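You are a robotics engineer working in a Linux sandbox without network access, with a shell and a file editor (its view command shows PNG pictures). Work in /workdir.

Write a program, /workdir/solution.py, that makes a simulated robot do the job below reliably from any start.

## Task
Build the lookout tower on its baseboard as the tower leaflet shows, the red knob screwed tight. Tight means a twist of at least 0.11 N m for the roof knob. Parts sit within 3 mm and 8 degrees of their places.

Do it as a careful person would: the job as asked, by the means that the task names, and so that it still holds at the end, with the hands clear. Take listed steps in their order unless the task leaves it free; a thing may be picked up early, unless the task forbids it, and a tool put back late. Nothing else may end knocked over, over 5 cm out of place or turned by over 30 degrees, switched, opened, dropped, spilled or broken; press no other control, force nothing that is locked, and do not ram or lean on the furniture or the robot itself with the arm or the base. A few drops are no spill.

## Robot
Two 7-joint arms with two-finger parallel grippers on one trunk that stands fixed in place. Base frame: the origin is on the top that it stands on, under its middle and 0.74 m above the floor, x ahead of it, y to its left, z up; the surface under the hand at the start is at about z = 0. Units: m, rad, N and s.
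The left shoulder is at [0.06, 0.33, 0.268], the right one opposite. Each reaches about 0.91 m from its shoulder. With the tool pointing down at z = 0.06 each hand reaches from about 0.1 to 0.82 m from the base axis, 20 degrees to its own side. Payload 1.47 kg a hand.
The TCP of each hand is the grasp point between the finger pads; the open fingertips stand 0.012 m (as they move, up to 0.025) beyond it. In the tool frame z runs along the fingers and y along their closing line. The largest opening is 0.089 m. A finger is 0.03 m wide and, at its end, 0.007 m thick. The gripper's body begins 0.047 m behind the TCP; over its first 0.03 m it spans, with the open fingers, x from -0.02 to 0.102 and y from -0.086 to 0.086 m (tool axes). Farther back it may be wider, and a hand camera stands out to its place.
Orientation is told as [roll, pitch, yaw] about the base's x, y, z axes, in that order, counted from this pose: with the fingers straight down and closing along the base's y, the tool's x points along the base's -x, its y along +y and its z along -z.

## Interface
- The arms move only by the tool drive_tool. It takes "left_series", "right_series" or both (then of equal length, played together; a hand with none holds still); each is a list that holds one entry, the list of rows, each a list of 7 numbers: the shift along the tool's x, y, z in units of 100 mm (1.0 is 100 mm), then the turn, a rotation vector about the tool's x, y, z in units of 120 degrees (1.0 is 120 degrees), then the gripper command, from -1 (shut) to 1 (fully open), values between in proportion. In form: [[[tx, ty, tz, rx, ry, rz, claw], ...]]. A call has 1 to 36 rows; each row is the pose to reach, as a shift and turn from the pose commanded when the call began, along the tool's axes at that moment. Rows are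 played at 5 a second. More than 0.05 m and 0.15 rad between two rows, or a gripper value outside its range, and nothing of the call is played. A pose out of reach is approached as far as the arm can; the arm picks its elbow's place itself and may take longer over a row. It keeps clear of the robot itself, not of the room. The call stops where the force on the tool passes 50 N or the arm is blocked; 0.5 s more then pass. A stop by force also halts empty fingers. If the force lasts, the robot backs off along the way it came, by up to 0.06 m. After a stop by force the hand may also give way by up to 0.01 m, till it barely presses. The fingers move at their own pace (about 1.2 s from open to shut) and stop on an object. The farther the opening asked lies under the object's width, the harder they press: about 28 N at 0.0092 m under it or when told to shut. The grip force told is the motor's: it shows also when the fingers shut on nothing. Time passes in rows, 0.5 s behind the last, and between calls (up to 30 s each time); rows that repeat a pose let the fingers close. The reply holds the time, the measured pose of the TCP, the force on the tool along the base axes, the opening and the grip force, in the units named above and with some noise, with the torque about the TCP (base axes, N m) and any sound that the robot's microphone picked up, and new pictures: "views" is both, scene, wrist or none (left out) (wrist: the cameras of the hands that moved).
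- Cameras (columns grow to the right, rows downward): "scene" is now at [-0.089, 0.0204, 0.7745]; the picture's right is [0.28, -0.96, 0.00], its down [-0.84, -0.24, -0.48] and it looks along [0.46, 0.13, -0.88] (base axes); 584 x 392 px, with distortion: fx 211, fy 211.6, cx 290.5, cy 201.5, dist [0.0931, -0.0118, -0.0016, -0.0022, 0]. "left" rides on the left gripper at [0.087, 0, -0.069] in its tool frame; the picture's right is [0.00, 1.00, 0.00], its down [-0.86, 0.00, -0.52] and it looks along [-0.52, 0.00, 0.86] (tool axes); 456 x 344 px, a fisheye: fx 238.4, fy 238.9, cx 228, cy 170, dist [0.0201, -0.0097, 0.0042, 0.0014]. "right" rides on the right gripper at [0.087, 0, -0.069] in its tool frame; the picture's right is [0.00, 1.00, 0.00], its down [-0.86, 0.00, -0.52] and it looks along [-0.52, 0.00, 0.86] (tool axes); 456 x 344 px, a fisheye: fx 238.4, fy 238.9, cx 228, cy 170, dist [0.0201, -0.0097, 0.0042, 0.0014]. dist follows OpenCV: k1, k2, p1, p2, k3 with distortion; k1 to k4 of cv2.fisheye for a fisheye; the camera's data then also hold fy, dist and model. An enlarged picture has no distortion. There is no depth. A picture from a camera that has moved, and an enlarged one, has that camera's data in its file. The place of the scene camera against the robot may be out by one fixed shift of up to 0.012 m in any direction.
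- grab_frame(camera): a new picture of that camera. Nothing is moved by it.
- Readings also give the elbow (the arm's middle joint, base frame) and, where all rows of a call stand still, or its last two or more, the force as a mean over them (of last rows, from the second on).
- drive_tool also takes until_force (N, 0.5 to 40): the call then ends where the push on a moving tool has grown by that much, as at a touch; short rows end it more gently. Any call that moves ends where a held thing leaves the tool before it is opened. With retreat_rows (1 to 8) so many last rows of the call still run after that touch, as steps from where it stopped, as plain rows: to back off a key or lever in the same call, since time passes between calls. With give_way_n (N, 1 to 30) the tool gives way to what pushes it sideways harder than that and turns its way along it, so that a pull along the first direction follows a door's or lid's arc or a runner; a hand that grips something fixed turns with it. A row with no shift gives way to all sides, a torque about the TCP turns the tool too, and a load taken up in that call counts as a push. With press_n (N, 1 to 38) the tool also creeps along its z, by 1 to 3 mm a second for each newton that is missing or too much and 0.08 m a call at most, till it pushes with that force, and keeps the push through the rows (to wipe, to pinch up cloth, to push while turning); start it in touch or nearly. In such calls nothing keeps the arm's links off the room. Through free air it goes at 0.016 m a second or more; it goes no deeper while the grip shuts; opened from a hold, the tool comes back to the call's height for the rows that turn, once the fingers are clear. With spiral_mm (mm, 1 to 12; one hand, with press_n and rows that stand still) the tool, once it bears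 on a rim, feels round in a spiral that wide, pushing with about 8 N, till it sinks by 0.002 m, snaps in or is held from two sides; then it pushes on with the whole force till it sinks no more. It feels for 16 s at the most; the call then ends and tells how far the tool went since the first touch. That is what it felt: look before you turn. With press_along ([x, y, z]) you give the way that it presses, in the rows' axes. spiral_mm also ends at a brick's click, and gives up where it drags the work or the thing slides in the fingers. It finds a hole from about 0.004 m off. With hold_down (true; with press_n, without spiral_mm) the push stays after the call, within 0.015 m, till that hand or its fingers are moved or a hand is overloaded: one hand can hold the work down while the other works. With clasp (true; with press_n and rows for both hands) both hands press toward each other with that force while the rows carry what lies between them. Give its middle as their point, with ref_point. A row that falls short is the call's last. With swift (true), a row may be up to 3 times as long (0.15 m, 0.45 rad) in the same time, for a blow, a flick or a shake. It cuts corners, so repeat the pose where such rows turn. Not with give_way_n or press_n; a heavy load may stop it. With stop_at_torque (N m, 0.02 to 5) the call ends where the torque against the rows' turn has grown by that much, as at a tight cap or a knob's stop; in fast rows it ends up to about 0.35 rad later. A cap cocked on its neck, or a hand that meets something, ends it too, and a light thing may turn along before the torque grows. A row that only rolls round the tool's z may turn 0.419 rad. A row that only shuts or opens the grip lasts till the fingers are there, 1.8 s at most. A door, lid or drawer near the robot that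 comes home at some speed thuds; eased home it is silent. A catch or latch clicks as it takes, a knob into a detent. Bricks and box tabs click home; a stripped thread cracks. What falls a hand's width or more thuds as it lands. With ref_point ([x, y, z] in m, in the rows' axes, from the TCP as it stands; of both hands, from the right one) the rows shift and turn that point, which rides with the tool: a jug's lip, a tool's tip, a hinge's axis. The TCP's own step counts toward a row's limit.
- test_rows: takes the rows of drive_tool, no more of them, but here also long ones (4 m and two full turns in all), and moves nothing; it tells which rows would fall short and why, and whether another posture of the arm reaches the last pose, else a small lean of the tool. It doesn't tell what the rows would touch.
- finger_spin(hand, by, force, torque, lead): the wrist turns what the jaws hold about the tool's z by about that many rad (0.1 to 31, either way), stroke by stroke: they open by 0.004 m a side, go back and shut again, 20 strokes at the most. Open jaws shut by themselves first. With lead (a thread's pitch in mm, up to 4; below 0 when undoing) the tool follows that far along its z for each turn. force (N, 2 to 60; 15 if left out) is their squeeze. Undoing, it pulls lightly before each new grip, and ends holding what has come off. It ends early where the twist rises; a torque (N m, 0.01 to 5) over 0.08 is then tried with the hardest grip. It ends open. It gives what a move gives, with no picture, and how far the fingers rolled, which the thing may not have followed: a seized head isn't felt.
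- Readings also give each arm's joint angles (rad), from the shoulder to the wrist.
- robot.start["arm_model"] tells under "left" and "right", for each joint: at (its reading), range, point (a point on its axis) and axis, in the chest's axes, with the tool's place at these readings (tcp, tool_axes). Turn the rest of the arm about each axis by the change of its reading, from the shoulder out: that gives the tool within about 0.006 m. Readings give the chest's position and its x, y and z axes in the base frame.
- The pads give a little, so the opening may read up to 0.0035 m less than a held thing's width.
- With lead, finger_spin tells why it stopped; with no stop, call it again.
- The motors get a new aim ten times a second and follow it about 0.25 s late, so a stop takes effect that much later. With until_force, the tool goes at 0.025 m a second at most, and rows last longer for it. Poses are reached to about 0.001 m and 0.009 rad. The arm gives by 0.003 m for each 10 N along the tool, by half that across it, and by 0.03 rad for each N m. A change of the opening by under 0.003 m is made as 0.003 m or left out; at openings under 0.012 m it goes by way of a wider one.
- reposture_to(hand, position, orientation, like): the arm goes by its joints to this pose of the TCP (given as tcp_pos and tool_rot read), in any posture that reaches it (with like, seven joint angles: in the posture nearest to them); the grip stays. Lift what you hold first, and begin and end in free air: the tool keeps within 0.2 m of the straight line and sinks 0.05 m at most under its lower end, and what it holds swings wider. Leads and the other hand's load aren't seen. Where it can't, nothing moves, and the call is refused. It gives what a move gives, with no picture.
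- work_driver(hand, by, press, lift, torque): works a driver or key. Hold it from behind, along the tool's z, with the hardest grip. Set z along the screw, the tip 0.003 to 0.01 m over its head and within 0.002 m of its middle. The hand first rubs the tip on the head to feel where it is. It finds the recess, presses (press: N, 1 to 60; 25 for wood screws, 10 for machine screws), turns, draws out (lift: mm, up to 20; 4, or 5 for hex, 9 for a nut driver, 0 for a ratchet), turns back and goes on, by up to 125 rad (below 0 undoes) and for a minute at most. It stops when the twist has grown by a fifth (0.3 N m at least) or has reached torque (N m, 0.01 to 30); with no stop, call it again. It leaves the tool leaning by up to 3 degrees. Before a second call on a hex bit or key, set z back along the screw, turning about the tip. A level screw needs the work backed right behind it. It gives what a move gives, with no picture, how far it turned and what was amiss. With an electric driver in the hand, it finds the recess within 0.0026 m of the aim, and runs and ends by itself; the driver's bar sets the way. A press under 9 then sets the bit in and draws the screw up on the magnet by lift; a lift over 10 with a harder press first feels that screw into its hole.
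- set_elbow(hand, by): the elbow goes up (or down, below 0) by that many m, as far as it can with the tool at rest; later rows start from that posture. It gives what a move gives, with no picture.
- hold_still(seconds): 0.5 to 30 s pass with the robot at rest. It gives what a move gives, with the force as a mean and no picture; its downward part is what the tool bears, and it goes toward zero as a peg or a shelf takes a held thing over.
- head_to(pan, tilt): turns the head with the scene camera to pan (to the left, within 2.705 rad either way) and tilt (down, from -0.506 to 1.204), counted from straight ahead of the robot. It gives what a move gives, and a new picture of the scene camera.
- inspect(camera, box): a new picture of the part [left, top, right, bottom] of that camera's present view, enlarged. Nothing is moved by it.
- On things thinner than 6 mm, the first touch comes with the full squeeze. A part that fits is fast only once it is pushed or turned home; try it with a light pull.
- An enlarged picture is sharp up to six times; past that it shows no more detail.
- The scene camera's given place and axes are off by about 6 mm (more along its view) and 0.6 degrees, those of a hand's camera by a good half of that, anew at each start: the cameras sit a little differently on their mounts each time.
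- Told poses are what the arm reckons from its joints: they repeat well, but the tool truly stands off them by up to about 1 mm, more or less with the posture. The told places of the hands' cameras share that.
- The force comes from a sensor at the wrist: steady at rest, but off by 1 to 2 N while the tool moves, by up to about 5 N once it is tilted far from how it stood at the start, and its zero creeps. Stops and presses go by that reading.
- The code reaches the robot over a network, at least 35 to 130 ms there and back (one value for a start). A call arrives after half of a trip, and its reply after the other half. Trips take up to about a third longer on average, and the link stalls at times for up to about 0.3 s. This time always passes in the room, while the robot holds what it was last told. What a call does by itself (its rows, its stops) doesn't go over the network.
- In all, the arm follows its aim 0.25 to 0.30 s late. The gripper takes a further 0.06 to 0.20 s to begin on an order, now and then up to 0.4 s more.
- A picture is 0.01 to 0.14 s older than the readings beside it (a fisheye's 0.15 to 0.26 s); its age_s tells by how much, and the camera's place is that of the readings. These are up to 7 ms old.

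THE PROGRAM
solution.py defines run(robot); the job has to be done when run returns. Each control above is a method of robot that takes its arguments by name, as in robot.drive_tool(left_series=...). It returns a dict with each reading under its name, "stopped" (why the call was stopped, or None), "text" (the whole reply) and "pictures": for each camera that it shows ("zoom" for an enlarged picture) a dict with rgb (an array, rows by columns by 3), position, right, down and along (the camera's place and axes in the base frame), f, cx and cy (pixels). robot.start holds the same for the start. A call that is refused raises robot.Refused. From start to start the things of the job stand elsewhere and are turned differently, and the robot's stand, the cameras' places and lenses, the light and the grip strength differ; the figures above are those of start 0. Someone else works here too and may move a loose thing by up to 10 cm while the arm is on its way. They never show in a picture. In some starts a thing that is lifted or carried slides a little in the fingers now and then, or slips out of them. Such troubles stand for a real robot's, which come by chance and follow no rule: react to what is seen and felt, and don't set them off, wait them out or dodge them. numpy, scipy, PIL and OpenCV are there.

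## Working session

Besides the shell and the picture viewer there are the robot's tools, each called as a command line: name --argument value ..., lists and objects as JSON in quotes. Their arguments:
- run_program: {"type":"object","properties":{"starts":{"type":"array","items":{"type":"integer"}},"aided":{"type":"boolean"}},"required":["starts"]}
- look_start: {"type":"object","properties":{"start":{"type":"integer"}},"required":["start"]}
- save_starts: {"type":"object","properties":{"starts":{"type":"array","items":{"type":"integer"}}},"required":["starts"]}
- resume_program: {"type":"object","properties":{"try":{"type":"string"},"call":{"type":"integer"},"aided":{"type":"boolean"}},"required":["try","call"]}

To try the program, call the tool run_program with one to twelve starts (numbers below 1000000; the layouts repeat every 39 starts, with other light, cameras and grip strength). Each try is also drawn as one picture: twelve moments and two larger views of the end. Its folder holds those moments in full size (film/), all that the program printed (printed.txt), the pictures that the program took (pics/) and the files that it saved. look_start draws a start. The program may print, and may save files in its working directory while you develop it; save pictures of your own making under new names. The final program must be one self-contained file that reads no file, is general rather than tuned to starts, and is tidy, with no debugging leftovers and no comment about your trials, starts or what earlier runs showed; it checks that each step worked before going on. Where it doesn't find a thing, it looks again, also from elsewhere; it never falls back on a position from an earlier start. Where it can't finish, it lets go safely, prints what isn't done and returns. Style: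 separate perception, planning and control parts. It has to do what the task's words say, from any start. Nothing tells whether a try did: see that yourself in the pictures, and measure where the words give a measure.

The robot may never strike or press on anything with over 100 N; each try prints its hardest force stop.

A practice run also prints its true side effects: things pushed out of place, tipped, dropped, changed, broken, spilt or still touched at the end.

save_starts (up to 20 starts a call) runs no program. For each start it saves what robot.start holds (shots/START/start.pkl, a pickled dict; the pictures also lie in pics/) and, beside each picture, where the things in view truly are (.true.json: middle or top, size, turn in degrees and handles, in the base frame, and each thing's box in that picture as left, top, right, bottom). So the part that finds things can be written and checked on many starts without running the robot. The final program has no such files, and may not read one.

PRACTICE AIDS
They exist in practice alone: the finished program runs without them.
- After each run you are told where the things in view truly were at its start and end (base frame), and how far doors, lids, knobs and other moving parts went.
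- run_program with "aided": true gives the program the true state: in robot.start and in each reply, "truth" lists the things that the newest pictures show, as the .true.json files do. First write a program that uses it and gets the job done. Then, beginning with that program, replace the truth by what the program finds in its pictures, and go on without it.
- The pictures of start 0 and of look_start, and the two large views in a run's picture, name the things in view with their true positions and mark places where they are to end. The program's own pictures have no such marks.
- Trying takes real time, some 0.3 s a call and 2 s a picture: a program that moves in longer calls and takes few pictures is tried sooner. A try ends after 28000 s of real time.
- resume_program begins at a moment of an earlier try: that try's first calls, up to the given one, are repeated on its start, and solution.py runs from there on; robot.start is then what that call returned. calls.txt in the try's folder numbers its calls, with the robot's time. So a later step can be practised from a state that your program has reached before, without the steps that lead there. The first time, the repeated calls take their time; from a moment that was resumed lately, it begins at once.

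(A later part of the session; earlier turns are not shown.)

```bash
cd /workdir; cat dev/p17_world.py dev/p18_tower.py dev/p20_view.py
```

```text
SIDES = ('left', 'right')
FAR = 0.06
AIR = 0.022


class Thing:
    """A part, board or leaflet, and where it is believed to be."""

    def __init__(self, part, place, margin=0.0):
        self.part, self.place, self.margin = part, place, margin
        self.examined = False

    @property
    def middle(self):
        return apply(self.place, self.part.shape.middle)

    @property
    def cover(self):
        return self.part.shape, self.place, self.margin + 1.0 * MM

    def gaps(self, centres, radii):
        """How far each ball stays off this thing, up to FAR."""
        local = apply(inverse(self.place), centres)
        low, high = self.part.shape.bounds
        distances = np.linalg.norm(np.maximum(np.maximum(low - local, local - high), 0), axis=-1)
        near = distances - radii - self.margin < FAR
        if near.any():
            from_solids = self.part.shape.distance(local[near])
            distances[near] = np.where(distances[near] > 0, np.maximum(from_solids, distances[near]), from_solids)
        return np.minimum(distances - radii - self.margin, FAR)


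class World:
    """The room, the things on the table and the two arms."""

    TABLE_WIDTH = 1.2
    BACK_WALL = 0.70
    TALLEST = 0.16

    def __init__(self, start, wall):
        chest = pose(start['chest position'], np.array(start['chest axes']).T)
        self.arms = {side: Arm(start['arm_model'][side], chest) for side in SIDES}
        self.wall, self.wall_doubt = wall, 0.03
        self.leaflets = [Thing(LEAFLET, pose((0.575, self.wall - back, 0)), 0.012) for back in (0.37, 0.78)]
        self.boards, self.parts = [], []
        self.tower = self.held = None
        self.places_in_doubt = []

    @property
    def table_edge(self):
        """The y at which the table ends on the right, under the rim of a higher bench."""
        return self.wall - self.TABLE_WIDTH

    @property
    def things(self):
        return self.leaflets + self.boards + self.parts

    @property
    def loose(self):
        return [thing for thing in self.parts if thing not in self.tower.things]

    @property
    def missing(self):
        known = collections.Counter(thing.part for thing in [*self.parts, self.held] if thing)
        return list((collections.Counter(KIT) - known).elements())

    def lift(self, thing):
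        self.parts.remove(thing)
        self.held = thing

    def set_down(self, place):
        self.held.place, self.held.examined = place, False
        self.parts.append(self.held)
        self.held = None

    def lose_held(self, point):
        self.places_in_doubt.append(point)
        self.held, self.tower.in_doubt = None, True

    def forget(self, thing):
        """Gives up the belief in where a part is; it has to be looked for again."""
        self.parts.remove(thing)
        self.places_in_doubt.append(thing.middle)

    def level_at(self, points):
        """The height of the table, board or baseboard under these points."""
        points = np.asarray(points, float) * [1, 1, 0]
        level = np.zeros(points.shape[:-1])
        tops = [(board, PARTS_BOARD_TOP) for board in self.boards] + ([(self.tower.baseboard, BOARD_TOP)] if self.tower else [])
        for board, top in tops:
            inside = board.part.shape.distance(apply(inverse(board.place), points.reshape(-1, 3)) + EZ * 4 * MM) < 0
            level[inside.reshape(level.shape)] = top * MM
        return level

    def floor_gaps(self, centres, radii):
        """How far each ball stays off the table and the boards."""
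        gaps = np.minimum(centres[..., 2] - radii, FAR)
        for board in self.boards:
            gaps = np.minimum(gaps, board.gaps(centres, radii))
        return gaps

    def room_gaps(self, centres, radii):
        """How far each ball stays off the walls, the bench and the head's pole."""
        x, y, z = np.moveaxis(centres, -1, 0)
        bench = [np.maximum(y - self.table_edge - self.wall_doubt - rim, z - top) for rim, top in ((0.035, 0.145), (0.015, 0.22))]
        pole = np.hypot(x, y) - np.interp(z, [0.3, 0.4], [0.065, 0.08])
        return np.minimum.reduce([self.wall - self.wall_doubt - y, self.BACK_WALL - x, *bench, pole]) - radii

    def column_gaps(self, centres, radii, sides=SIDES):
        """How far each ball stays off the arms' columns and shoulders, with the room that the robot itself keeps there."""
        gaps = np.full(centres.shape[:-1], FAR)
        for side in sides:
            shoulder = self.arms[side].shoulder
            column = np.maximum(np.linalg.norm(centres[..., :2] - shoulder[:2], axis=-1) - 0.079, centres[..., 2] - shoulder[2])
            gaps = np.minimum(gaps, np.minimum(column, np.linalg.norm(centres - shoulder, axis=-1) - 0.095) - radii)
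        return gaps

    def thing_gaps(self, centres, radii, skip=()):
        gaps = np.full(centres.shape[:-1], FAR)
        for thing in self.leaflets + self.parts:
            if thing not in skip:
                gaps = np.minimum(gaps, thing.gaps(centres, radii))
        return gaps

    def covers(self, point, skip=()):
        """The things that may hide something near the point."""
        return [thing.cover for thing in self.leaflets + self.parts
                if thing not in skip and thing.part is not BASEBOARD
                and np.linalg.norm(thing.middle - point) < thing.part.shape.radius + 0.25]

    def blocked_share(self, eye, target, aim=None, skip=()):
        """How much of the thing aimed at, or else of the target, is hidden from eye."""
        points = target[None] if aim is None else apply(aim.place, aim.part.shape.skin[::8])
        hidden = (self.column_gaps(eye + np.linspace(0, 1, 12)[:, None] * (target - eye), 0.0) < -0.013).any() | np.zeros(len(points), bool)
        for shape, place, _ in self.covers(target, [aim, *skip]) if aim else ():
            hidden |= shape.hides(apply(inverse(place), eye), apply(inverse(place), points))
        return hidden.mean()

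    def gaps(self, centres, radii, skip=()):
        """How far each row of balls stays off the floor, the room, the arms' columns and the things."""
        return np.stack([self.floor_gaps(centres, radii), self.room_gaps(centres, radii),
                         self.column_gaps(centres, radii), self.thing_gaps(centres, radii, skip)], -1).min(-2)


def links_shape(arm, joints):
    """The column and the first links of an arm, as far as they stand in a camera's way."""
    stations = np.vstack([arm.shoulder * [1, 1, 0], arm.shoulder, arm.balls(joints)[0][0, [1, 3, 7]]]) / MM
    shape = Shape()
    for a, b, radius in zip(stations, stations[1:], (66, 70, 70, 50)):
        shape.rod(a, b + 40 * unit(b - a), radius, edges='')
    return shape


class Step:
    """One part to fit: its seat on the baseboard, how far it slides on, and how much of that is screwed (in mm)."""

    def __init__(self, label, part, seat, slide, thread=0.0):
        self.label, self.part = label, part
        self.seat, self.slide, self.thread = pose(np.array(seat) * MM), slide * MM, thread * MM


TOLERANCE = 2.5 * MM
DECK_LEVEL = BOARD_TOP + LEG_TOP
STEPS = [Step(f'leg {k + 1}', LEG, (a * LEG_SPREAD, TOWER_AXIS + b * LEG_SPREAD, BOARD_TOP), 14) for k, (a, b) in enumerate(QUADRANTS)]
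STEPS += [Step('brace frame', FRAME, (0, TOWER_AXIS, BOARD_TOP + LEG_SHOULDER), 67), Step('platform', PLATFORM, (0, TOWER_AXIS, DECK_LEVEL), 10.5)]
STEPS += [Step(part.name, part, (0, TOWER_AXIS, DECK_LEVEL + height), SCREW_TOP - height, thread) for part, height, thread in
          ((ROOM, DECK, 0), (ROOF, DECK + ROOM_HEIGHT, 0), (KNOB, DECK + ROOM_HEIGHT + ROOF_HEIGHT, 8.5))]
STEPS += [Step('ladder', LADDER, (0, -52.9, BOARD_TOP), 10)]
KNOB_STEP = STEPS[-2]


class Tower:
    """The baseboard and what is built on it so far."""

    def __init__(self, baseboard):
        self.baseboard = baseboard
        self.built = {}
        self.in_doubt = False

    @property
    def place(self):
        return self.baseboard.place

    @property
    def things(self):
        return [self.baseboard, *self.built.values()]

    @property
    def steps_left(self):
        return [step for step in STEPS if step not in self.built]

    @property
    def shape(self):
        shape = Shape()
        for thing in self.things:
            shape.add(thing.part.shape, inverse(self.place) @ thing.place)
        return shape

    def move_to(self, place):
        change = place @ inverse(self.place)
        for thing in self.things:
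            thing.place = change @ thing.place

    def seat(self, step):
        return self.place @ step.seat

    def bears(self, step, thing):
        """Whether a loose part is on the step's seat, or on the thread over it."""
        rise = np.clip(thing.place[2, 3] - self.seat(step)[2, 3], 0, step.thread)
        return thing.part is step.part and step.part.mismatch(thing.place, shifted(self.seat(step), EZ * rise)) < TOLERANCE

    def perches(self):
        """Points on and about the tower on which a part may have stuck or landed."""
        across, up = np.arange(-56, 57, 4) * MM, np.arange(BOARD_TOP * MM, self.shape.bounds[1, 2] + 0.01, 0.005)
        return apply(self.place @ pose(EY * TOWER_AXIS * MM), list(itertools.product(across, across, up)))

# ======================================================================================
# Perception
# ======================================================================================

# Bounds of View.tint, counted from the tint of the table as the same camera sees it.
COLOURS = {
    'table': ((-0.12, -0.20, -4), (0.08, 0.25, 3)),
    'grey': ((0.09, 0.06, -1.2), (0.30, 0.36, 3)),
    'wood': ((0.19, -0.20, -1.2), (0.44, 0.11, 3)),
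    'pine': ((0.19, -0.55, -3), (0.62, 0.10, 3)),
    'brown': ((0.38, -0.28, -4), (0.88, 0.25, -0.1)),
    'rust': ((0.68, -0.60, -3), (1.20, -0.12, 3)),
    'orange': ((0.32, -0.80, -3), (0.72, -0.26, 3)),
    'green': ((-1.2, -0.80, -4), (-0.10, 0.15, 3)),
    'red': ((0.85, -0.12, -3), (2.50, 0.45, 3)),
}


class Camera:
    """What is learnt about one camera while the program runs."""

    def __init__(self):
        self.mount = np.eye(4)
        self.table_tint = None


class View:
    """One picture with its camera's data, and the known things that stand in its way."""

    def __init__(self, picture, device, covers=()):
        self.rgb = picture['rgb']
        axes = np.column_stack([picture['right'], picture['down'], picture['along']])
        self.told = pose(picture['position'], Rotation.from_matrix(axes).as_matrix())
        self.focal = np.array([picture['f'], picture.get('fy', picture['f'])])
        self.centre = np.array([picture['cx'], picture['cy']], float)
        self.model, self.dist = picture.get('model'), picture.get('dist')
        self.device = device
        self.covers = list(covers)

    @property
    def camera(self):
        return self.told @ self.device.mount

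    @property
    def eye(self):
        return self.camera[:3, 3]

    def smooth(self):
        return cv2.GaussianBlur(self.rgb.astype(np.float32), (0, 0), 0.7)

    def tint(self):
        """Per pixel: red and blue against green as logarithms, and the logarithm of the brightness."""
        logs = np.log(cv2.GaussianBlur(self.rgb.astype(np.float32), (0, 0), 1.2) + 3)
        return np.dstack([logs[..., 0] - logs[..., 1], logs[..., 2] - logs[..., 1], logs.mean(2)])

    def project(self, points):
        local = apply(inverse(self.camera), points)
        flat, depth = local[..., :2], local[..., 2:]
        if self.model == 'fisheye':
            radius = np.maximum(np.linalg.norm(flat, axis=-1, keepdims=True), 1e-12)
            angle = np.arctan2(radius, depth)
            flat = flat / radius * angle * np.polyval([*self.dist[::-1], 1], angle ** 2)
        else:
            flat = flat / np.maximum(depth, 1e-4)
        if self.model == 'radial':
            k1, k2, p1, p2, k3 = self.dist
            square = np.minimum((flat ** 2).sum(-1, keepdims=True), 4.0)
            x, y = flat[..., :1], flat[..., 1:]
            skew = np.concatenate([2 * p1 * x * y + p2 * (square + 2 * x * x),
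                                   p1 * (square + 2 * y * y) + 2 * p2 * x * y], -1)
            flat = flat * np.polyval([k3, k2, k1, 1], square) + np.clip(skew, -0.05, 0.05)
        return flat * self.focal + self.centre

    def rays(self, pixels):
        """Directions of sight through these pixels, in the base frame."""
        flat = ((np.asarray(pixels, float) - self.centre) / self.focal).reshape(-1, 1, 2)
        if self.model == 'fisheye':
            flat = cv2.fisheye.undistortPoints(flat, np.eye(3), np.asarray(self.dist, float))
        elif self.model == 'radial':
            flat = cv2.undistortPoints(flat, np.eye(3), np.asarray(self.dist, float))
        flat = flat.reshape(-1, 2)
        return unit(np.column_stack([flat, np.ones(len(flat))])) @ self.camera[:3, :3].T

    def on_level(self, pixels, height):
        rays = self.rays(pixels)
        return self.eye + rays * ((height - self.eye[2]) / np.minimum(rays[:, 2], -1e-3))[:, None]

    def inside(self, pixels, border=3):
        height, width = self.rgb.shape[:2]
        return ((pixels[..., 0] >= border) & (pixels[..., 0] <= width - 1 - border)
                & (pixels[..., 1] >= border) & (pixels[..., 1] <= height - 1 - border))

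    def open_to(self, points, covers=()):
        """Which points no known thing (such as the hand's own fingers) hides."""
        free = np.ones(len(points), bool)
        for shape, place, margin in [*self.covers, *covers]:
            back = inverse(place)
            free &= ~shape.hides(apply(back, self.eye), apply(back, points), margin)
        return free

    def sample(self, pixels, image=None):
        image = self.smooth if image is None else image
        flat = pixels.reshape(-1, 2).astype(np.float32)
        padded = np.zeros((-(-len(flat) // 1024) * 1024 or 1024, 2), np.float32)
        padded[:len(flat)] = flat
        values = cv2.remap(image, padded.reshape(-1, 1024, 2), None, cv2.INTER_LINEAR,
                           borderMode=cv2.BORDER_REPLICATE)
        return values.reshape(len(padded), -1)[:len(flat)].reshape(pixels.shape[:-1] + image.shape[2:])

    def silhouette(self, shape, place):
        """The pixels that a shape takes up."""
        mask = np.zeros(self.rgb.shape[:2], np.uint8)
        for piece in shape.pieces:
            local = apply(inverse(self.camera) @ place, piece)
            ahead = local[:, 2] > 0.01
            front, back = local[ahead][:, None], local[~ahead][None]
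            cut = front + (back - front) * ((front[..., 2:] - 0.01) / (front[..., 2:] - back[..., 2:]))
            points = np.vstack([local[ahead], cut.reshape(-1, 3)])
            if len(points):
                pixels = np.clip(self.project(apply(self.camera, points)), -30000, 30000)
                cv2.fillConvexPoly(mask, cv2.convexHull(np.round(pixels).astype(np.int32)), 1)
        return mask > 0

    def masked(self, covers):
        """The pixels that the robot and the given things take up."""
        mask = np.zeros(self.rgb.shape[:2], bool)
        for shape, place, _ in [*self.covers, *covers]:
            mask |= self.silhouette(shape, place)
        return ndimage.binary_dilation(mask, iterations=2)

    def shows(self, colour):
        """The pixels of that colour."""
        low, high = COLOURS[colour]
        tint = self.tint - self.device.table_tint
        return np.all((tint >= low) & (tint <= high), axis=2)

    def edges(self):
        """Per pixel: how clearly an edge runs through it, and the direction across that edge."""
        dx, dy = (cv2.Sobel(self.smooth, cv2.CV_32F, *order, scale=0.25) for order in ((1, 0), (0, 1)))
        xx, yy, xy = (cv2.GaussianBlur((a * b).sum(2), (0, 0), 0.6) for a, b in ((dx, dx), (dy, dy), (dx, dy)))
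        angle = 0.5 * np.arctan2(2 * xy, xx - yy)
        contrast = np.sqrt(np.hypot(xx - yy, 2 * xy)) / (np.linalg.norm(self.smooth, axis=2) + 60)
        grid = np.dstack(np.meshgrid(*map(np.arange, contrast.shape[::-1]))).astype(np.float32)
        across = np.dstack([np.cos(angle), np.sin(angle)])
        crest = np.all([contrast >= cv2.remap(contrast, grid + k * across, None, cv2.INTER_LINEAR) for k in (-1, 1)], 0)
        return np.sqrt(np.clip((contrast - 0.03) / 0.12, 0, 1)) * crest, angle

    def scale_at(self, point):
        """Pixels a metre at that point."""
        return self.focal[0] / np.linalg.norm(point - self.eye)


class EdgeSearch:
    """The steps of colour that one view shows across a shape's expected edges."""

    PEAKS = 4

    def __init__(self, view, shape, place, reach, covers=()):
        self.view, self.camera = view, view.camera
        points, tangents = shape.edges_from(apply(inverse(place), view.eye))
        world = apply(place, points)
        pixels = view.project(world)
        usable = view.inside(pixels) & view.open_to(world, covers)
        self.share = usable.mean() if len(usable) else 0.0
        self.points, self.world, pixels = points[usable], world[usable], pixels[usable]
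        motion = np.stack([view.project(self.world + 1e-4 * axis) - pixels for axis in np.eye(3)], 2) / 1e-4
        along = unit(np.einsum('nij,nj->ni', motion, tangents[usable] @ place[:3, :3].T))
        normals = along[:, ::-1] * [1, -1]
        self.slopes = np.einsum('ni,nij->nj', normals, motion)
        self.scale = view.scale_at(apply(place, shape.middle))
        span = int(np.clip(reach * self.scale, 3, 45)) + 2
        offsets = np.arange(-span, span + 1.0)
        across = pixels[:, None] + offsets[:, None] * normals[:, None]
        profile = sum(view.sample(across + k * along[:, None]) for k in (-1.5, 0, 1.5)) / 3
        step = np.linalg.norm(profile[:, 2:] - profile[:, :-2], axis=2)
        before, middle, after = step[:, :-2], step[:, 1:-1], step[:, 2:]
        contrast = middle / (np.linalg.norm(profile[:, 2:-2], axis=2) + 60)
        contrast[(middle < before) | (middle <= after)] = 0
        exact = offsets[2:-2] + 0.5 * (before - after) / np.minimum(before - 2 * middle + after, -1e-6)
        best = np.argsort(-contrast, axis=1)[:, :self.PEAKS]
        self.offsets = np.take_along_axis(exact, best, 1)
        self.strengths = np.clip((np.take_along_axis(contrast, best, 1) - 0.02) / 0.12, 0, 1)

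    def misses(self, place, blur):
        """For each edge point: how many pixels its step of colour lies off, and how much to trust that."""
        seen_as = self.camera @ inverse(self.view.camera) @ place
        travel = np.einsum('ij,ij->i', apply(seen_as, self.points) - self.world, self.slopes)
        misses = self.offsets - travel[:, None]
        trust = self.strengths * np.exp(-0.5 * (misses / max(blur * self.scale, 0.8)) ** 2)
        best = trust.argmax(1)[:, None]
        return np.take_along_axis(misses, best, 1)[:, 0], np.take_along_axis(trust, best, 1)[:, 0]

    def rates(self, place, centre):
        """How each point's pixel follows a shift of the shape and a turn about centre."""
        return np.hstack([self.slopes, np.cross(apply(place, self.points) - centre, self.slopes)])

    def noise(self, blur):
        return max(2.0, blur * self.scale)


def nudged(place, step, centre):
    rotation = turn(step[3:])
    return pose(centre + step[:3] - rotation @ centre, rotation) @ place


def spread(shift_mm, turn_deg):
    """How far a pose may be off: three shifts and three turns."""
    return np.concatenate([np.broadcast_to(shift_mm, 3) * MM, np.radians(np.broadcast_to(turn_deg, 3))])


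COARSE = tuple(np.array([3, 2, 1.3, 0.8, 0.5]) * MM)
FINE = tuple(np.array([1.2, 0.7, 0.4, 0.25]) * MM)
FREE = spread(10, 10)


def fit(shape, place, views, blurs=COARSE, doubt=FREE, axes=np.eye(3), covers=(), pivot=None):
    """Moves the shape until its edges lie on those in the views. `doubt` is in the given axes."""
    start, pivot = place, shape.middle if pivot is None else pivot
    to_axes = np.kron(np.eye(2), axes.T) / doubt[:, None]
    stiffness = to_axes.T @ to_axes
    for blur in blurs:
        searches = [EdgeSearch(view, shape, place, 2.5 * blur, covers) for view in views]
        for _ in range(4):
            centre = apply(place, pivot)
            drift = np.concatenate([centre - apply(start, pivot), turn_vector(place @ inverse(start))])
            matrix, pull = stiffness.copy(), -stiffness @ drift
            for search in searches:
                misses, trust = search.misses(place, blur)
                rates = search.rates(place, centre)
                weighted = rates.T * trust / search.noise(blur) ** 2
                matrix += weighted @ rates
                pull += weighted @ misses
            place = nudged(place, np.linalg.solve(matrix, pull), centre)
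    return place


def in_sight(shape, place, views, covers=()):
    """Whether the views hold enough of the shape to tell if it is there."""
    return sum(EdgeSearch(view, shape, place, 0.0, covers).share for view in views) > 0.25


def support(shape, place, views, covers=(), blur=0.6 * MM):
    """The share of the shape's visible edges that the views bear out."""
    searches = [EdgeSearch(view, shape, place, 3 * blur, covers) for view in views]
    if sum(search.share for search in searches) < 0.15:
        return 0.0
    return float(np.concatenate([np.sqrt(search.misses(place, blur)[1]) for search in searches]).mean())


def calibrate(device, shape, place, views, blurs=COARSE + FINE[2:]):
    """Finds how a hand's camera truly sits, together with the pose of a shape that lies flat on the table."""
    stiffness = np.concatenate([spread((20, 20, 0.5), (0.15, 0.15, 10)), spread(5, 0.5)]) ** -2.0
    for blur in blurs:
        searches = [EdgeSearch(view, shape, place, 2.5 * blur) for view in views]
        for _ in range(4):
            drift = np.concatenate([[0, 0, place[2, 3]], turn_vector(turn_onto(EZ, place[:3, 2])),
                                    device.mount[:3, 3], turn_vector(device.mount)])
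            matrix, pull = np.diag(stiffness), -stiffness * drift
            for search in searches:
                misses, trust = search.misses(place, blur)
                camera = search.view.camera
                own = -search.rates(place, camera[:3, 3]) @ np.kron(np.eye(2), camera[:3, :3])
                rates = np.hstack([search.rates(place, place[:3, 3]), own])
                weighted = rates.T * trust / search.noise(blur) ** 2
                matrix += weighted @ rates
                pull += weighted @ misses
            step = np.linalg.solve(matrix, pull)
            place = nudged(place, step[:6], place[:3, 3])
            device.mount = device.mount @ pose(step[6:9], turn(step[9:]))
    return place
```

```bash
cd /workdir; cat dev/p25_find.py dev/p27_scan.py dev/p30_stock.py
```

```text
def table_points(xs, ys, height=0.0):
    x, y = np.meshgrid(xs, ys, indexing='ij')
    return np.stack([x, y, np.full_like(x, height)], -1)


def learn_table_tint(view):
    """Notes how the green table looks to this camera: the least red of the common tints on the table's plane."""
    pixels = view.project(table_points(np.arange(0.0, 0.48, 0.01), np.arange(-0.42, 0.52, 0.01)))
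    tints = view.sample(pixels[view.inside(pixels)], view.tint)
    trials = tints[::3]
    near = np.linalg.norm(trials[:, None, :2] - tints[:, :2], axis=2) < 0.06
    counts = near.sum(1) * (trials[:, 2] > np.log(25))
    least_red = trials[counts >= 0.6 * counts.max(), 0].min()
    view.device.table_tint = np.median(tints[near[np.argmax(counts * (trials[:, 0] < least_red + 0.1))]], 0)


def guess_wall(view):
    """About the y of the table's left edge, where a wall rises, from a view of the whole table."""
    ys = np.arange(-0.9, 0.9, 0.004)
    pixels = view.project(table_points(np.arange(-0.06, 0.5, 0.004), ys))
    tints = view.sample(pixels, view.tint) - view.device.table_tint
    green = view.inside(pixels) & (tints[..., 0] < 0.09) & (np.abs(tints[..., 1]) < 0.2) & (tints[..., 2] > -1.3)
    columns = ndimage.uniform_filter1d(green.sum(0).astype(float), 3)
    width, band = int(round(World.TABLE_WIDTH / 0.004)), 8
    kernel = np.concatenate([-np.ones(band), np.ones(band), np.zeros(width - 2 * band), np.ones(band), -np.ones(band)])
    right = ys[np.correlate(np.minimum(columns, 25), kernel, 'valid').argmax() + band] - 0.002
    return right + World.TABLE_WIDTH


SURE, FAIR = 0.7, 0.52


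class Scan:
    """Tries a part in very many poses against one view's edges."""

    DIRECTIONS = 8
    UNKNOWN = 0.2

    def __init__(self, view, part, tolerance, covers):
        self.view, self.part = view, part
        scale = view.scale_at(view.on_level([view.centre], 0.03)[0])
        self.masked = view.masked(covers)
        coloured = view.shows(part.colour) & ~self.masked
        strength, angle = view.edges
        strength = strength * ndimage.binary_dilation(coloured, iterations=4)
        self.maps = np.array([self._evidence(strength * (np.abs(wrap(angle - k * np.pi / self.DIRECTIONS, np.pi)) < 0.33),
                                             tolerance * scale) for k in range(self.DIRECTIONS)])
        self.maps[:, self.masked] = self.UNKNOWN
        self.maps[:, [0, -1]] = self.maps[:, :, [0, -1]] = self.UNKNOWN
        thin = part in (LADDER, LEG, KNOB)
        window = 2 * int(scale * (0.011 if thin else 0.55 * part.shape.radius)) + 1
        signs = 6 * strength if part is LADDER else coloured
        self.likeness = np.minimum(cv2.blur(signs.astype(np.float32), (window, window)) / 0.3, 1)
        self.openness = cv2.blur((~self.masked).astype(np.float32), (window, window))
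        matrix = np.array([[view.focal[0], 0, view.centre[0] + 0.5], [0, view.focal[1], view.centre[1] + 0.5], [0, 0, 1]])
        self.matrix = matrix @ view.camera[:3, :3].T

    @staticmethod
    def _evidence(strength, reach):
        """Near 1 close to an edge, less where edges lie so thick that any guess would meet one."""
        size = 2 * int(round(reach)) + 1
        near = cv2.dilate(strength.astype(np.float32), cv2.getStructuringElement(cv2.MORPH_ELLIPSE, (size, size)))
        near = cv2.GaussianBlur(near, (0, 0), 0.5 * reach)
        return near - 0.6 * cv2.blur(near, (7 * size, 7 * size))

    def hints(self, points):
        """How much it looks like the part at these points, and how far the view can tell."""
        pixels = self.view.project(points)
        weight = self.view.inside(pixels) * self.view.sample(pixels, self.openness) ** 2
        return self.view.sample(pixels, self.likeness) * weight, weight

    def scores(self, attitudes, middles):
        """The edges' evidence for each attitude with the part's middle at each of some nearby points."""
        directions, points, tangents = self.part.shape.aspects
        centre = middles.mean(0) - self.view.eye
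        aspect = (-unit(centre) @ attitudes @ directions.T).argmax(1)
        offsets, along = (np.einsum('ij,ajk,ank->ani', self.matrix, attitudes, table[aspect], optimize=True)
                          for table in (points, tangents))
        near = offsets + self.matrix @ centre
        course = along[..., :2] * near[..., 2:] - near[..., :2] * along[..., 2:]
        layer = np.round(np.arctan2(course[..., 0], -course[..., 1]) * self.DIRECTIONS / np.pi).astype(int) % self.DIRECTIONS
        spots = ((middles - self.view.eye) @ self.matrix.T).astype(np.float32)
        u, v, w = (offsets[:, None, :, k].astype(np.float32) + spots[None, :, None, k] for k in range(3))
        height, width = self.maps.shape[1:]
        w = np.maximum(w, 1e-3)
        index = np.clip(v / w, 0, height - 1).astype(np.int32) * width + np.clip(u / w, 0, width - 1).astype(np.int32)
        return self.maps.ravel().take(index + (layer * height * width).astype(np.int32)[:, None]).mean(2)


def guesses(part, scans, spots, stances, tolerance, allowed):
    """Poses in which the part may rest over the spots, the likeliest first."""
    found = []
    for stance in stances:
        attitudes = part.attitudes(stance, tolerance)
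        middles = spots - EZ * ((part.shape.corners - part.shape.middle) @ attitudes[0].T)[:, 2].min()
        votes, weights = np.swapaxes([scan.hints(middles) for scan in scans], 0, 1)
        hints = votes.sum(0) / (weights.sum(0) + min(0.4, 0.1 * len(scans)))
        chosen = np.flatnonzero(hints > 0.45)
        chosen = chosen[allowed(middles[chosen])]
        chosen = chosen[np.argsort(-hints[chosen], kind='stable')[:7000]]
        tiles = np.unique(np.floor(middles[chosen, :2] / (16 * tolerance)), axis=0, return_inverse=True)[1].ravel()
        for tile in np.unique(tiles):
            cases = chosen[tiles == tile]
            seeing = [scan for scan, weight in zip(scans, weights) if weight[cases].max() > 0.2] or scans
            scores = np.sum([scan.scores(attitudes, middles[cases]) for scan in seeing], 0) / (len(seeing) + 1)
            for k in np.argsort(-scores.max(1))[:max(3, len(attitudes) // 8)]:
                spot = middles[cases[scores[k].argmax()]]
                found.append((scores[k].max(), pose(spot - attitudes[k] @ part.shape.middle, attitudes[k])))
    kept = []
    for _, place in sorted(found, key=lambda entry: -entry[0])[:150]:
        if all(part.mismatch(place, other) > min(4 * tolerance, 0.4 * part.shape.radius) for other in kept):
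            kept.append(place)
            yield place


def coverage(part, place, views, covers):
    """The share of the part's silhouette that has its colour, where nothing known stands before it."""
    skin, good, total = apply(place, part.shape.skin), 0, 0
    for view in views:
        before = [(shape, at, margin) for shape, at, margin in covers
                  if shape.hides(apply(inverse(at), view.eye), apply(inverse(at), skin), -1 * MM).mean() > 0.05]
        area = view.silhouette(part.shape, place) & ~view.masked(before)
        good, total = good + (area & view.shows(part.colour)).sum(), total + area.sum()
    return good / (total + 30)


def sunk_share(part, place, covers):
    """The share of the part's skin that would lie inside known things."""
    return sum(np.mean(shape.distance(apply(inverse(at) @ place, part.shape.skin)) < -2 * MM) for shape, at, _ in covers)


def belief(part, place, views, covers=()):
    """How well edges and colour bear out that the part is there, and how well it has room there, from 0 to 1."""
    blur = 0.6 * MM if part.shape.radius < 0.15 else 1.5 * MM
    return (support(part.shape, place, views, covers, blur) * min(1.0, coverage(part, place, views, covers) / 0.6)
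            * max(0.0, 1 - 3 * sunk_share(part, place, covers)))


def facing(views, shape, place):
    """The views that hold some of the shape."""
    return [view for view in views if view.inside(view.project(apply(place, shape.skin))).mean() > 0.1]


def search(part, views, spots, covers=(), masks=None, allowed=lambda middles: np.ones(len(middles), bool)):
    """How well the views bear out the best pose over the spots, and that pose.

    It is not looked for where the views show the masks; these are the covers unless others are given.
    """
    tolerance = max(3 * MM, 0.03 * part.shape.radius)
    doubt = spread((10, 10, 0.5), (0.2, 0.2, 10)) if part.shape.radius > 0.1 else spread(10, 15)
    scans = [Scan(view, part, tolerance, covers if masks is None else masks) for view in views]
    best = (0.0, None)
    for stances in part.stances:
        for guess in itertools.islice(guesses(part, scans, spots, stances, tolerance, allowed), 8):
            near = facing(views, part.shape, guess)
            place = fit(part.shape, guess, near, (tolerance, *COARSE[1:]), doubt, covers=covers)
            before, after = (apply(trial, part.shape.corners)[:, 2].min() for trial in (guess, place))
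            if after > before - 0.013:
                best = max(best, (belief(part, place, near, covers), place), key=lambda entry: entry[0])
        if best[0] > SURE:
            break
    return best


def share_showing(views, points, test):
    """For each row of points, the share of their sightings at which the test of a view's tints holds."""
    hits = total = 0.0
    for view in views:
        pixels = view.project(points)
        seen = view.inside(pixels) & view.open_to(points.reshape(-1, 3)).reshape(points.shape[:-1])
        hits = hits + (seen * view.sample(pixels, test(view).astype(np.float32))).sum(-1)
        total = total + seen.sum(-1)
    return (hits + 0.5) / (total + 1)


def best_border(offsets, shares, inner, outer):
    """The offset at which the shares drop most clearly between the inner and the outer stretches."""
    def mean(offset, stretches):
        return np.mean([np.interp(offset + np.linspace(*stretch, 8), offsets, shares) for stretch in stretches])
    return max(np.arange(-0.06, 0.06, 0.001), key=lambda offset: mean(offset, inner) - mean(offset, outer) - 0.3 * abs(offset))


def centre_leaflet(views, place):
    """Slides a leaflet along its foot until its white margin ends where the views show it."""
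    offsets = np.arange(-0.31, 0.31, 0.002)
    foot = np.stack([apply(place, np.outer(offsets, EY) + [-0.0965 + 0.36 * z, 0, z]) for z in (0.003, 0.006)], 1)
    shares = share_showing(views, foot, lambda view: view.shows('grey'))
    slide = best_border(offsets, shares, [(-0.21, -0.18), (0.18, 0.21)], [(-0.24, -0.21), (0.21, 0.24)])
    return place @ pose(EY * slide)


def find_wall(views, about):
    """The y at which the green table ends on the left."""
    offsets = np.arange(-0.09, 0.09, 0.002)
    strip = table_points(np.arange(0.0, 0.5, 0.01), about + offsets).swapaxes(0, 1)
    return about + best_border(offsets, share_showing(views, strip, lambda view: view.shows('table')), [(-0.02, 0)], [(0, 0.02)])

FLAT = spread((10, 10, 0.05), (0.03, 0.03, 10))
IN_HAND = spread((2, 1, 1.2), (0.4, 2, 0.4))
CLEAR = 0.55


class Stocktaker:
    """Turns views into things in the world."""

    def __init__(self, world):
        self.world = world

    def spots(self, centre=None, reach=2.0, step=0.004):
        """Points on the table and the boards, all over or near one place."""
        world = self.world
        spots = table_points(np.arange(0.0, 0.66, step), np.arange(world.table_edge + 0.045, world.wall, step)).reshape(-1, 3)
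        if centre is not None:
            spots = spots[np.linalg.norm(spots[:, :2] - centre[:2], axis=1) < reach]
        spots[:, 2] = world.level_at(spots)
        return spots

    @staticmethod
    def calibrate(device, place, views):
        """Learns a camera's mount from views of the bare baseboard; tells how well they then agree, and its pose."""
        trials = []
        for offset in (0, -5, 5):
            device.mount = pose(EY * offset * MM)
            found = calibrate(device, BASEBOARD.shape, place, views)
            trials.append((support(BASEBOARD.shape, found, views), found, device.mount))
            if trials[-1][0] > 0.8:
                break
        sureness, place, device.mount = max(trials, key=lambda trial: trial[0])
        return sureness, place

    def find_furniture(self, views):
        """The wall and the leaflets."""
        world = self.world
        world.wall, world.wall_doubt = find_wall(views, world.wall), 0.008
        for leaflet in world.leaflets:
            spots = self.spots(leaflet.place[:3, 3], 0.14, 0.01)
            sureness, place = search(LEAFLET, views, spots[np.abs(spots[:, 0] - 0.59) < 0.04])
            if sureness > FAIR and abs(yaw_of(place)) < 0.3:
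                leaflet.place, leaflet.margin = centre_leaflet(views, place), 0.002

    def find_boards(self, views):
        """The two boards on which the parts are laid out, unless they are known and lie as before."""
        world = self.world
        for part, back in ((TRESTLE_BOARD, 0.28), (LOOKOUT_BOARD, 0.92)):
            known = [board.place for board in world.boards if board.part is part]
            if known and (len(facing(views, part.shape, known[0])) < 2 or support(part.shape, known[0], views, blur=1.5 * MM) > 0.45):
                continue
            sureness, place = search(part, views, self.spots(np.array([0.3, world.wall - back]), 0.17, 0.007) * [1, 1, 0])
            note('board', part.name, round(sureness, 2), known and place is not None and place[:2, 3] - known[0][:2, 3])
            if sureness > FAIR:
                place = yawed([*place[:2, 3], 0], wrap(yaw_of(place) + np.pi / 2, np.pi) - np.pi / 2)
                world.boards = [board for board in world.boards if board.part is not part] + [Thing(part, place)]

    def _search(self, part, views, spots):
        """The likeliest pose over the spots and its sureness: beside the known parts, else on top of those of other colours."""
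        def allowed(middles):
            return world.thing_gaps(middles, 0.0) > -0.008

        world = self.world
        known = [thing for thing in world.parts if thing.part is not BASEBOARD]
        covers = [thing.cover for thing in known + world.leaflets]
        beside = search(part, views, spots, covers, [thing.cover for thing in known], allowed)
        alike = [thing for thing in known if thing.part.colour == part.colour]
        near = spots[world.thing_gaps(spots, 0.0, [*alike, *world.leaflets, world.tower.baseboard]) < 0.025]
        if beside[0] > SURE or not len(near):
            return beside
        heaps = np.unique(np.round(np.vstack([near + EZ * rise * MM for rise in (0, 15, 30, 45)]), 3), axis=0)
        on_top = search(part, views, heaps, covers, [thing.cover for thing in alike], allowed)
        return on_top if on_top[0] > beside[0] + 0.03 else beside

    def find(self, part, views, spots, needed=FAIR):
        """Adds that part to the world if the views show one over the spots."""
        world = self.world
        sureness, place = self._search(part, views, spots)
        note('find', part.name, round(sureness, 2), place is not None and (place[:3, 3], np.degrees(tilt_of(place))))
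        if sureness > needed:
            world.parts.append(Thing(part, place))
            self.refine(world.parts[-1], views)

    def take_stock(self, views, spots):
        """Forgets the loose parts that are no longer where they were, and looks over the spots for all missing ones."""
        self.find_boards(views)
        spots = np.column_stack([spots[:, :2], self.world.level_at(spots)])
        for thing in self.world.loose:
            near = facing(views, thing.part.shape, thing.place)
            if len(near) > 1 and np.linalg.norm(spots[:, :2] - thing.middle[:2], axis=1).min() < 0.01:
                thing.examined = False
                if not self.refine(thing, near):
                    self.world.parts.remove(thing)
        for part in self.world.missing:
            self.find(part, views, spots)

    def refine(self, thing, views):
        """Fits a loose part to these views, right on the level if it stands there; tells whether they bear it out."""
        shape, covers = thing.part.shape, self.world.covers(thing.middle, [thing])
        views = facing(views, shape, thing.place)
        if not in_sight(shape, thing.place, views, covers):
            return True
        place = fit(shape, thing.place, views, COARSE + FINE[2:], spread(4, 6), covers=covers)
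        level = self.world.level_at(place[:3, 3])
        if tilt_of(place) < np.radians(0.6 + 0.04 / shape.radius) and abs(place[2, 3] - level) < 3 * MM:
            place = fit(shape, yawed([*place[:2, 3], level], yaw_of(place)), views, FINE, FLAT, covers=covers)
        if belief(thing.part, place, views, covers) < FAIR - 0.07:
            return False
        corners = apply(place, shape.corners)
        thing.place = shifted(place, EZ * max(0.0, self.world.level_at(corners).min() - corners[:, 2].min()))
        return True

    def follow(self, thing, view):
        """Corrects a loose part's place by one close view; tells whether it is still about where it was."""
        shape, covers = thing.part.shape, self.world.covers(thing.middle, [thing])
        if not in_sight(shape, thing.place, [view], covers):
            return True
        place = fit(shape, thing.place, [view], COARSE, FLAT, covers=covers)
        note('follow', thing.part.name, (place[:3, 3] - thing.place[:3, 3]) / MM, round(support(shape, place, [view], covers), 2))
        if support(shape, place, [view], covers) < CLEAR - 0.07 or thing.part.mismatch(place, thing.place) > 5 * MM:
            return False
        thing.place = place
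        return True

    def all_in_place(self, view, point, skip, covers=()):
        """Whether the view bears out the loose parts and the tower near the point. What it doesn't comes into doubt."""
        world, tower = self.world, self.world.tower

        def gone(shape, place, own):
            hiding = [*covers, *world.covers(apply(place, shape.middle), own + skip)]
            if EdgeSearch(view, shape, place, 0.0, hiding).share < 0.5:
                return False
            note('around', own[0].part.name, round(support(shape, place, [view], hiding, 1.5 * MM), 2))
            return support(shape, place, [view], hiding, 1.5 * MM) < 0.4

        near = [thing for thing in world.loose if thing not in skip and np.linalg.norm(thing.middle - point) < 0.25]
        strays = [thing for thing in near if gone(thing.part.shape, thing.place, [thing])]
        for thing in strays:
            world.forget(thing)
        shifted_tower = np.linalg.norm(tower.place[:2, 3] - point[:2]) < 0.3 and gone(tower.shape, tower.place, tower.things)
        tower.in_doubt |= shifted_tower
        return not strays and not shifted_tower

    def follow_tower(self, views, covers=()):
        """Corrects the tower's place; tells whether it is still about where it was."""
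        tower = self.world.tower
        shape, covers = tower.shape, [*covers, *self.world.covers(tower.place[:3, 3], tower.things)]
        if not in_sight(shape, tower.place, views, covers):
            return True
        place = fit(shape, tower.place, views, COARSE + FINE[2:], FLAT, covers=covers)
        note('tower', (place[:3, 3] - tower.place[:3, 3]) / MM, np.degrees(wrap(yaw_of(place) - yaw_of(tower.place))), round(support(shape, place, views, covers), 2))
        if support(shape, place, views, covers) < CLEAR:
            return False
        tower.move_to(place)
        return True

    def find_tower(self, views):
        """Looks for the tower around its last place, and tells whether the views bear out a new one."""
        tower = self.world.tower
        last = tower.place
        whole = Part('tower', tower.shape, BASEBOARD.colour, 1)
        covers = self.world.covers(last[:3, 3], tower.things)
        _, place = search(whole, views, self.spots(apply(last, whole.shape.middle), 0.15) * [1, 1, 0], covers)
        if place is not None:
            tower.move_to(yawed([*place[:2, 3], 0], yaw_of(place)))
            if self.follow_tower(views):
                return True
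            tower.move_to(last)
        return False

    def offset_from_seat(self, step, views):
        """How far the views show a built part off its seat: inf if it is gone, None if they cannot tell."""
        thing = self.world.tower.built[step]
        shape, covers = thing.part.shape, self.world.covers(thing.middle, [thing])
        if not in_sight(shape, thing.place, views, covers):
            return None
        place = fit(shape, thing.place, views, COARSE + FINE[2:], spread((1, 1, 3), (1, 1, 3)), covers=covers)
        note('seat', step.label, (place[:3, 3] - thing.place[:3, 3]) / MM, round(np.degrees(tilt_of(place)), 1), round(support(shape, place, views, covers), 2))
        if support(shape, place, views, covers) < CLEAR - 0.1:
            return np.inf
        return float(np.linalg.norm(apply(place, shape.middle) - thing.middle))

    def follow_load(self, load, tool, view):
        """Corrects how a part lies in the fingers, where it can slide and swing only between the pads."""
        shape, pivot = load.thing.part.shape, load.grasp.centre
        covers = [(*cover[:2], 2 * MM) for cover in self.world.covers(tool[:3, 3])]
        if not in_sight(shape, tool @ load.in_tool, [view], covers):
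            return

        def fitted(in_tool):
            place = fit(shape, tool @ in_tool, [view], COARSE + FINE[2:], IN_HAND, tool[:3, :3], covers, pivot)
            return support(shape, place, [view], covers), inverse(tool) @ place

        sureness, in_tool = fitted(load.in_tool)
        if sureness < 0.75 or load.thing.part.mismatch(in_tool, load.in_tool) > 3 * MM:
            slides = [nudged(load.in_tool, np.array([x * MM, 0, z * MM, 0, np.radians(swing), 0]), apply(load.in_tool, pivot))
                      for x in (-8, -4, 0, 4, 8) for z in (-4, 0, 4, 8, 12) for swing in (-24, -16, -10, -5, 0, 5, 10, 16, 24)]
            slides.sort(key=lambda slide: -support(shape, tool @ slide, [view], covers, 1.5 * MM))
            best = max(map(fitted, slides[:6]), key=lambda entry: entry[0])
            if best[0] > sureness + 0.04:
                sureness, in_tool = best
        note('load', round(sureness, 2), (apply(in_tool, pivot) - apply(load.in_tool, pivot)) / MM, np.degrees(turn_vector(in_tool @ inverse(load.in_tool))))
        if sureness > (0.75 if load.thing.part.mismatch(in_tool, load.in_tool) > 3 * MM else CLEAR):
            load.grasp = load.grasp.as_held(in_tool)
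```

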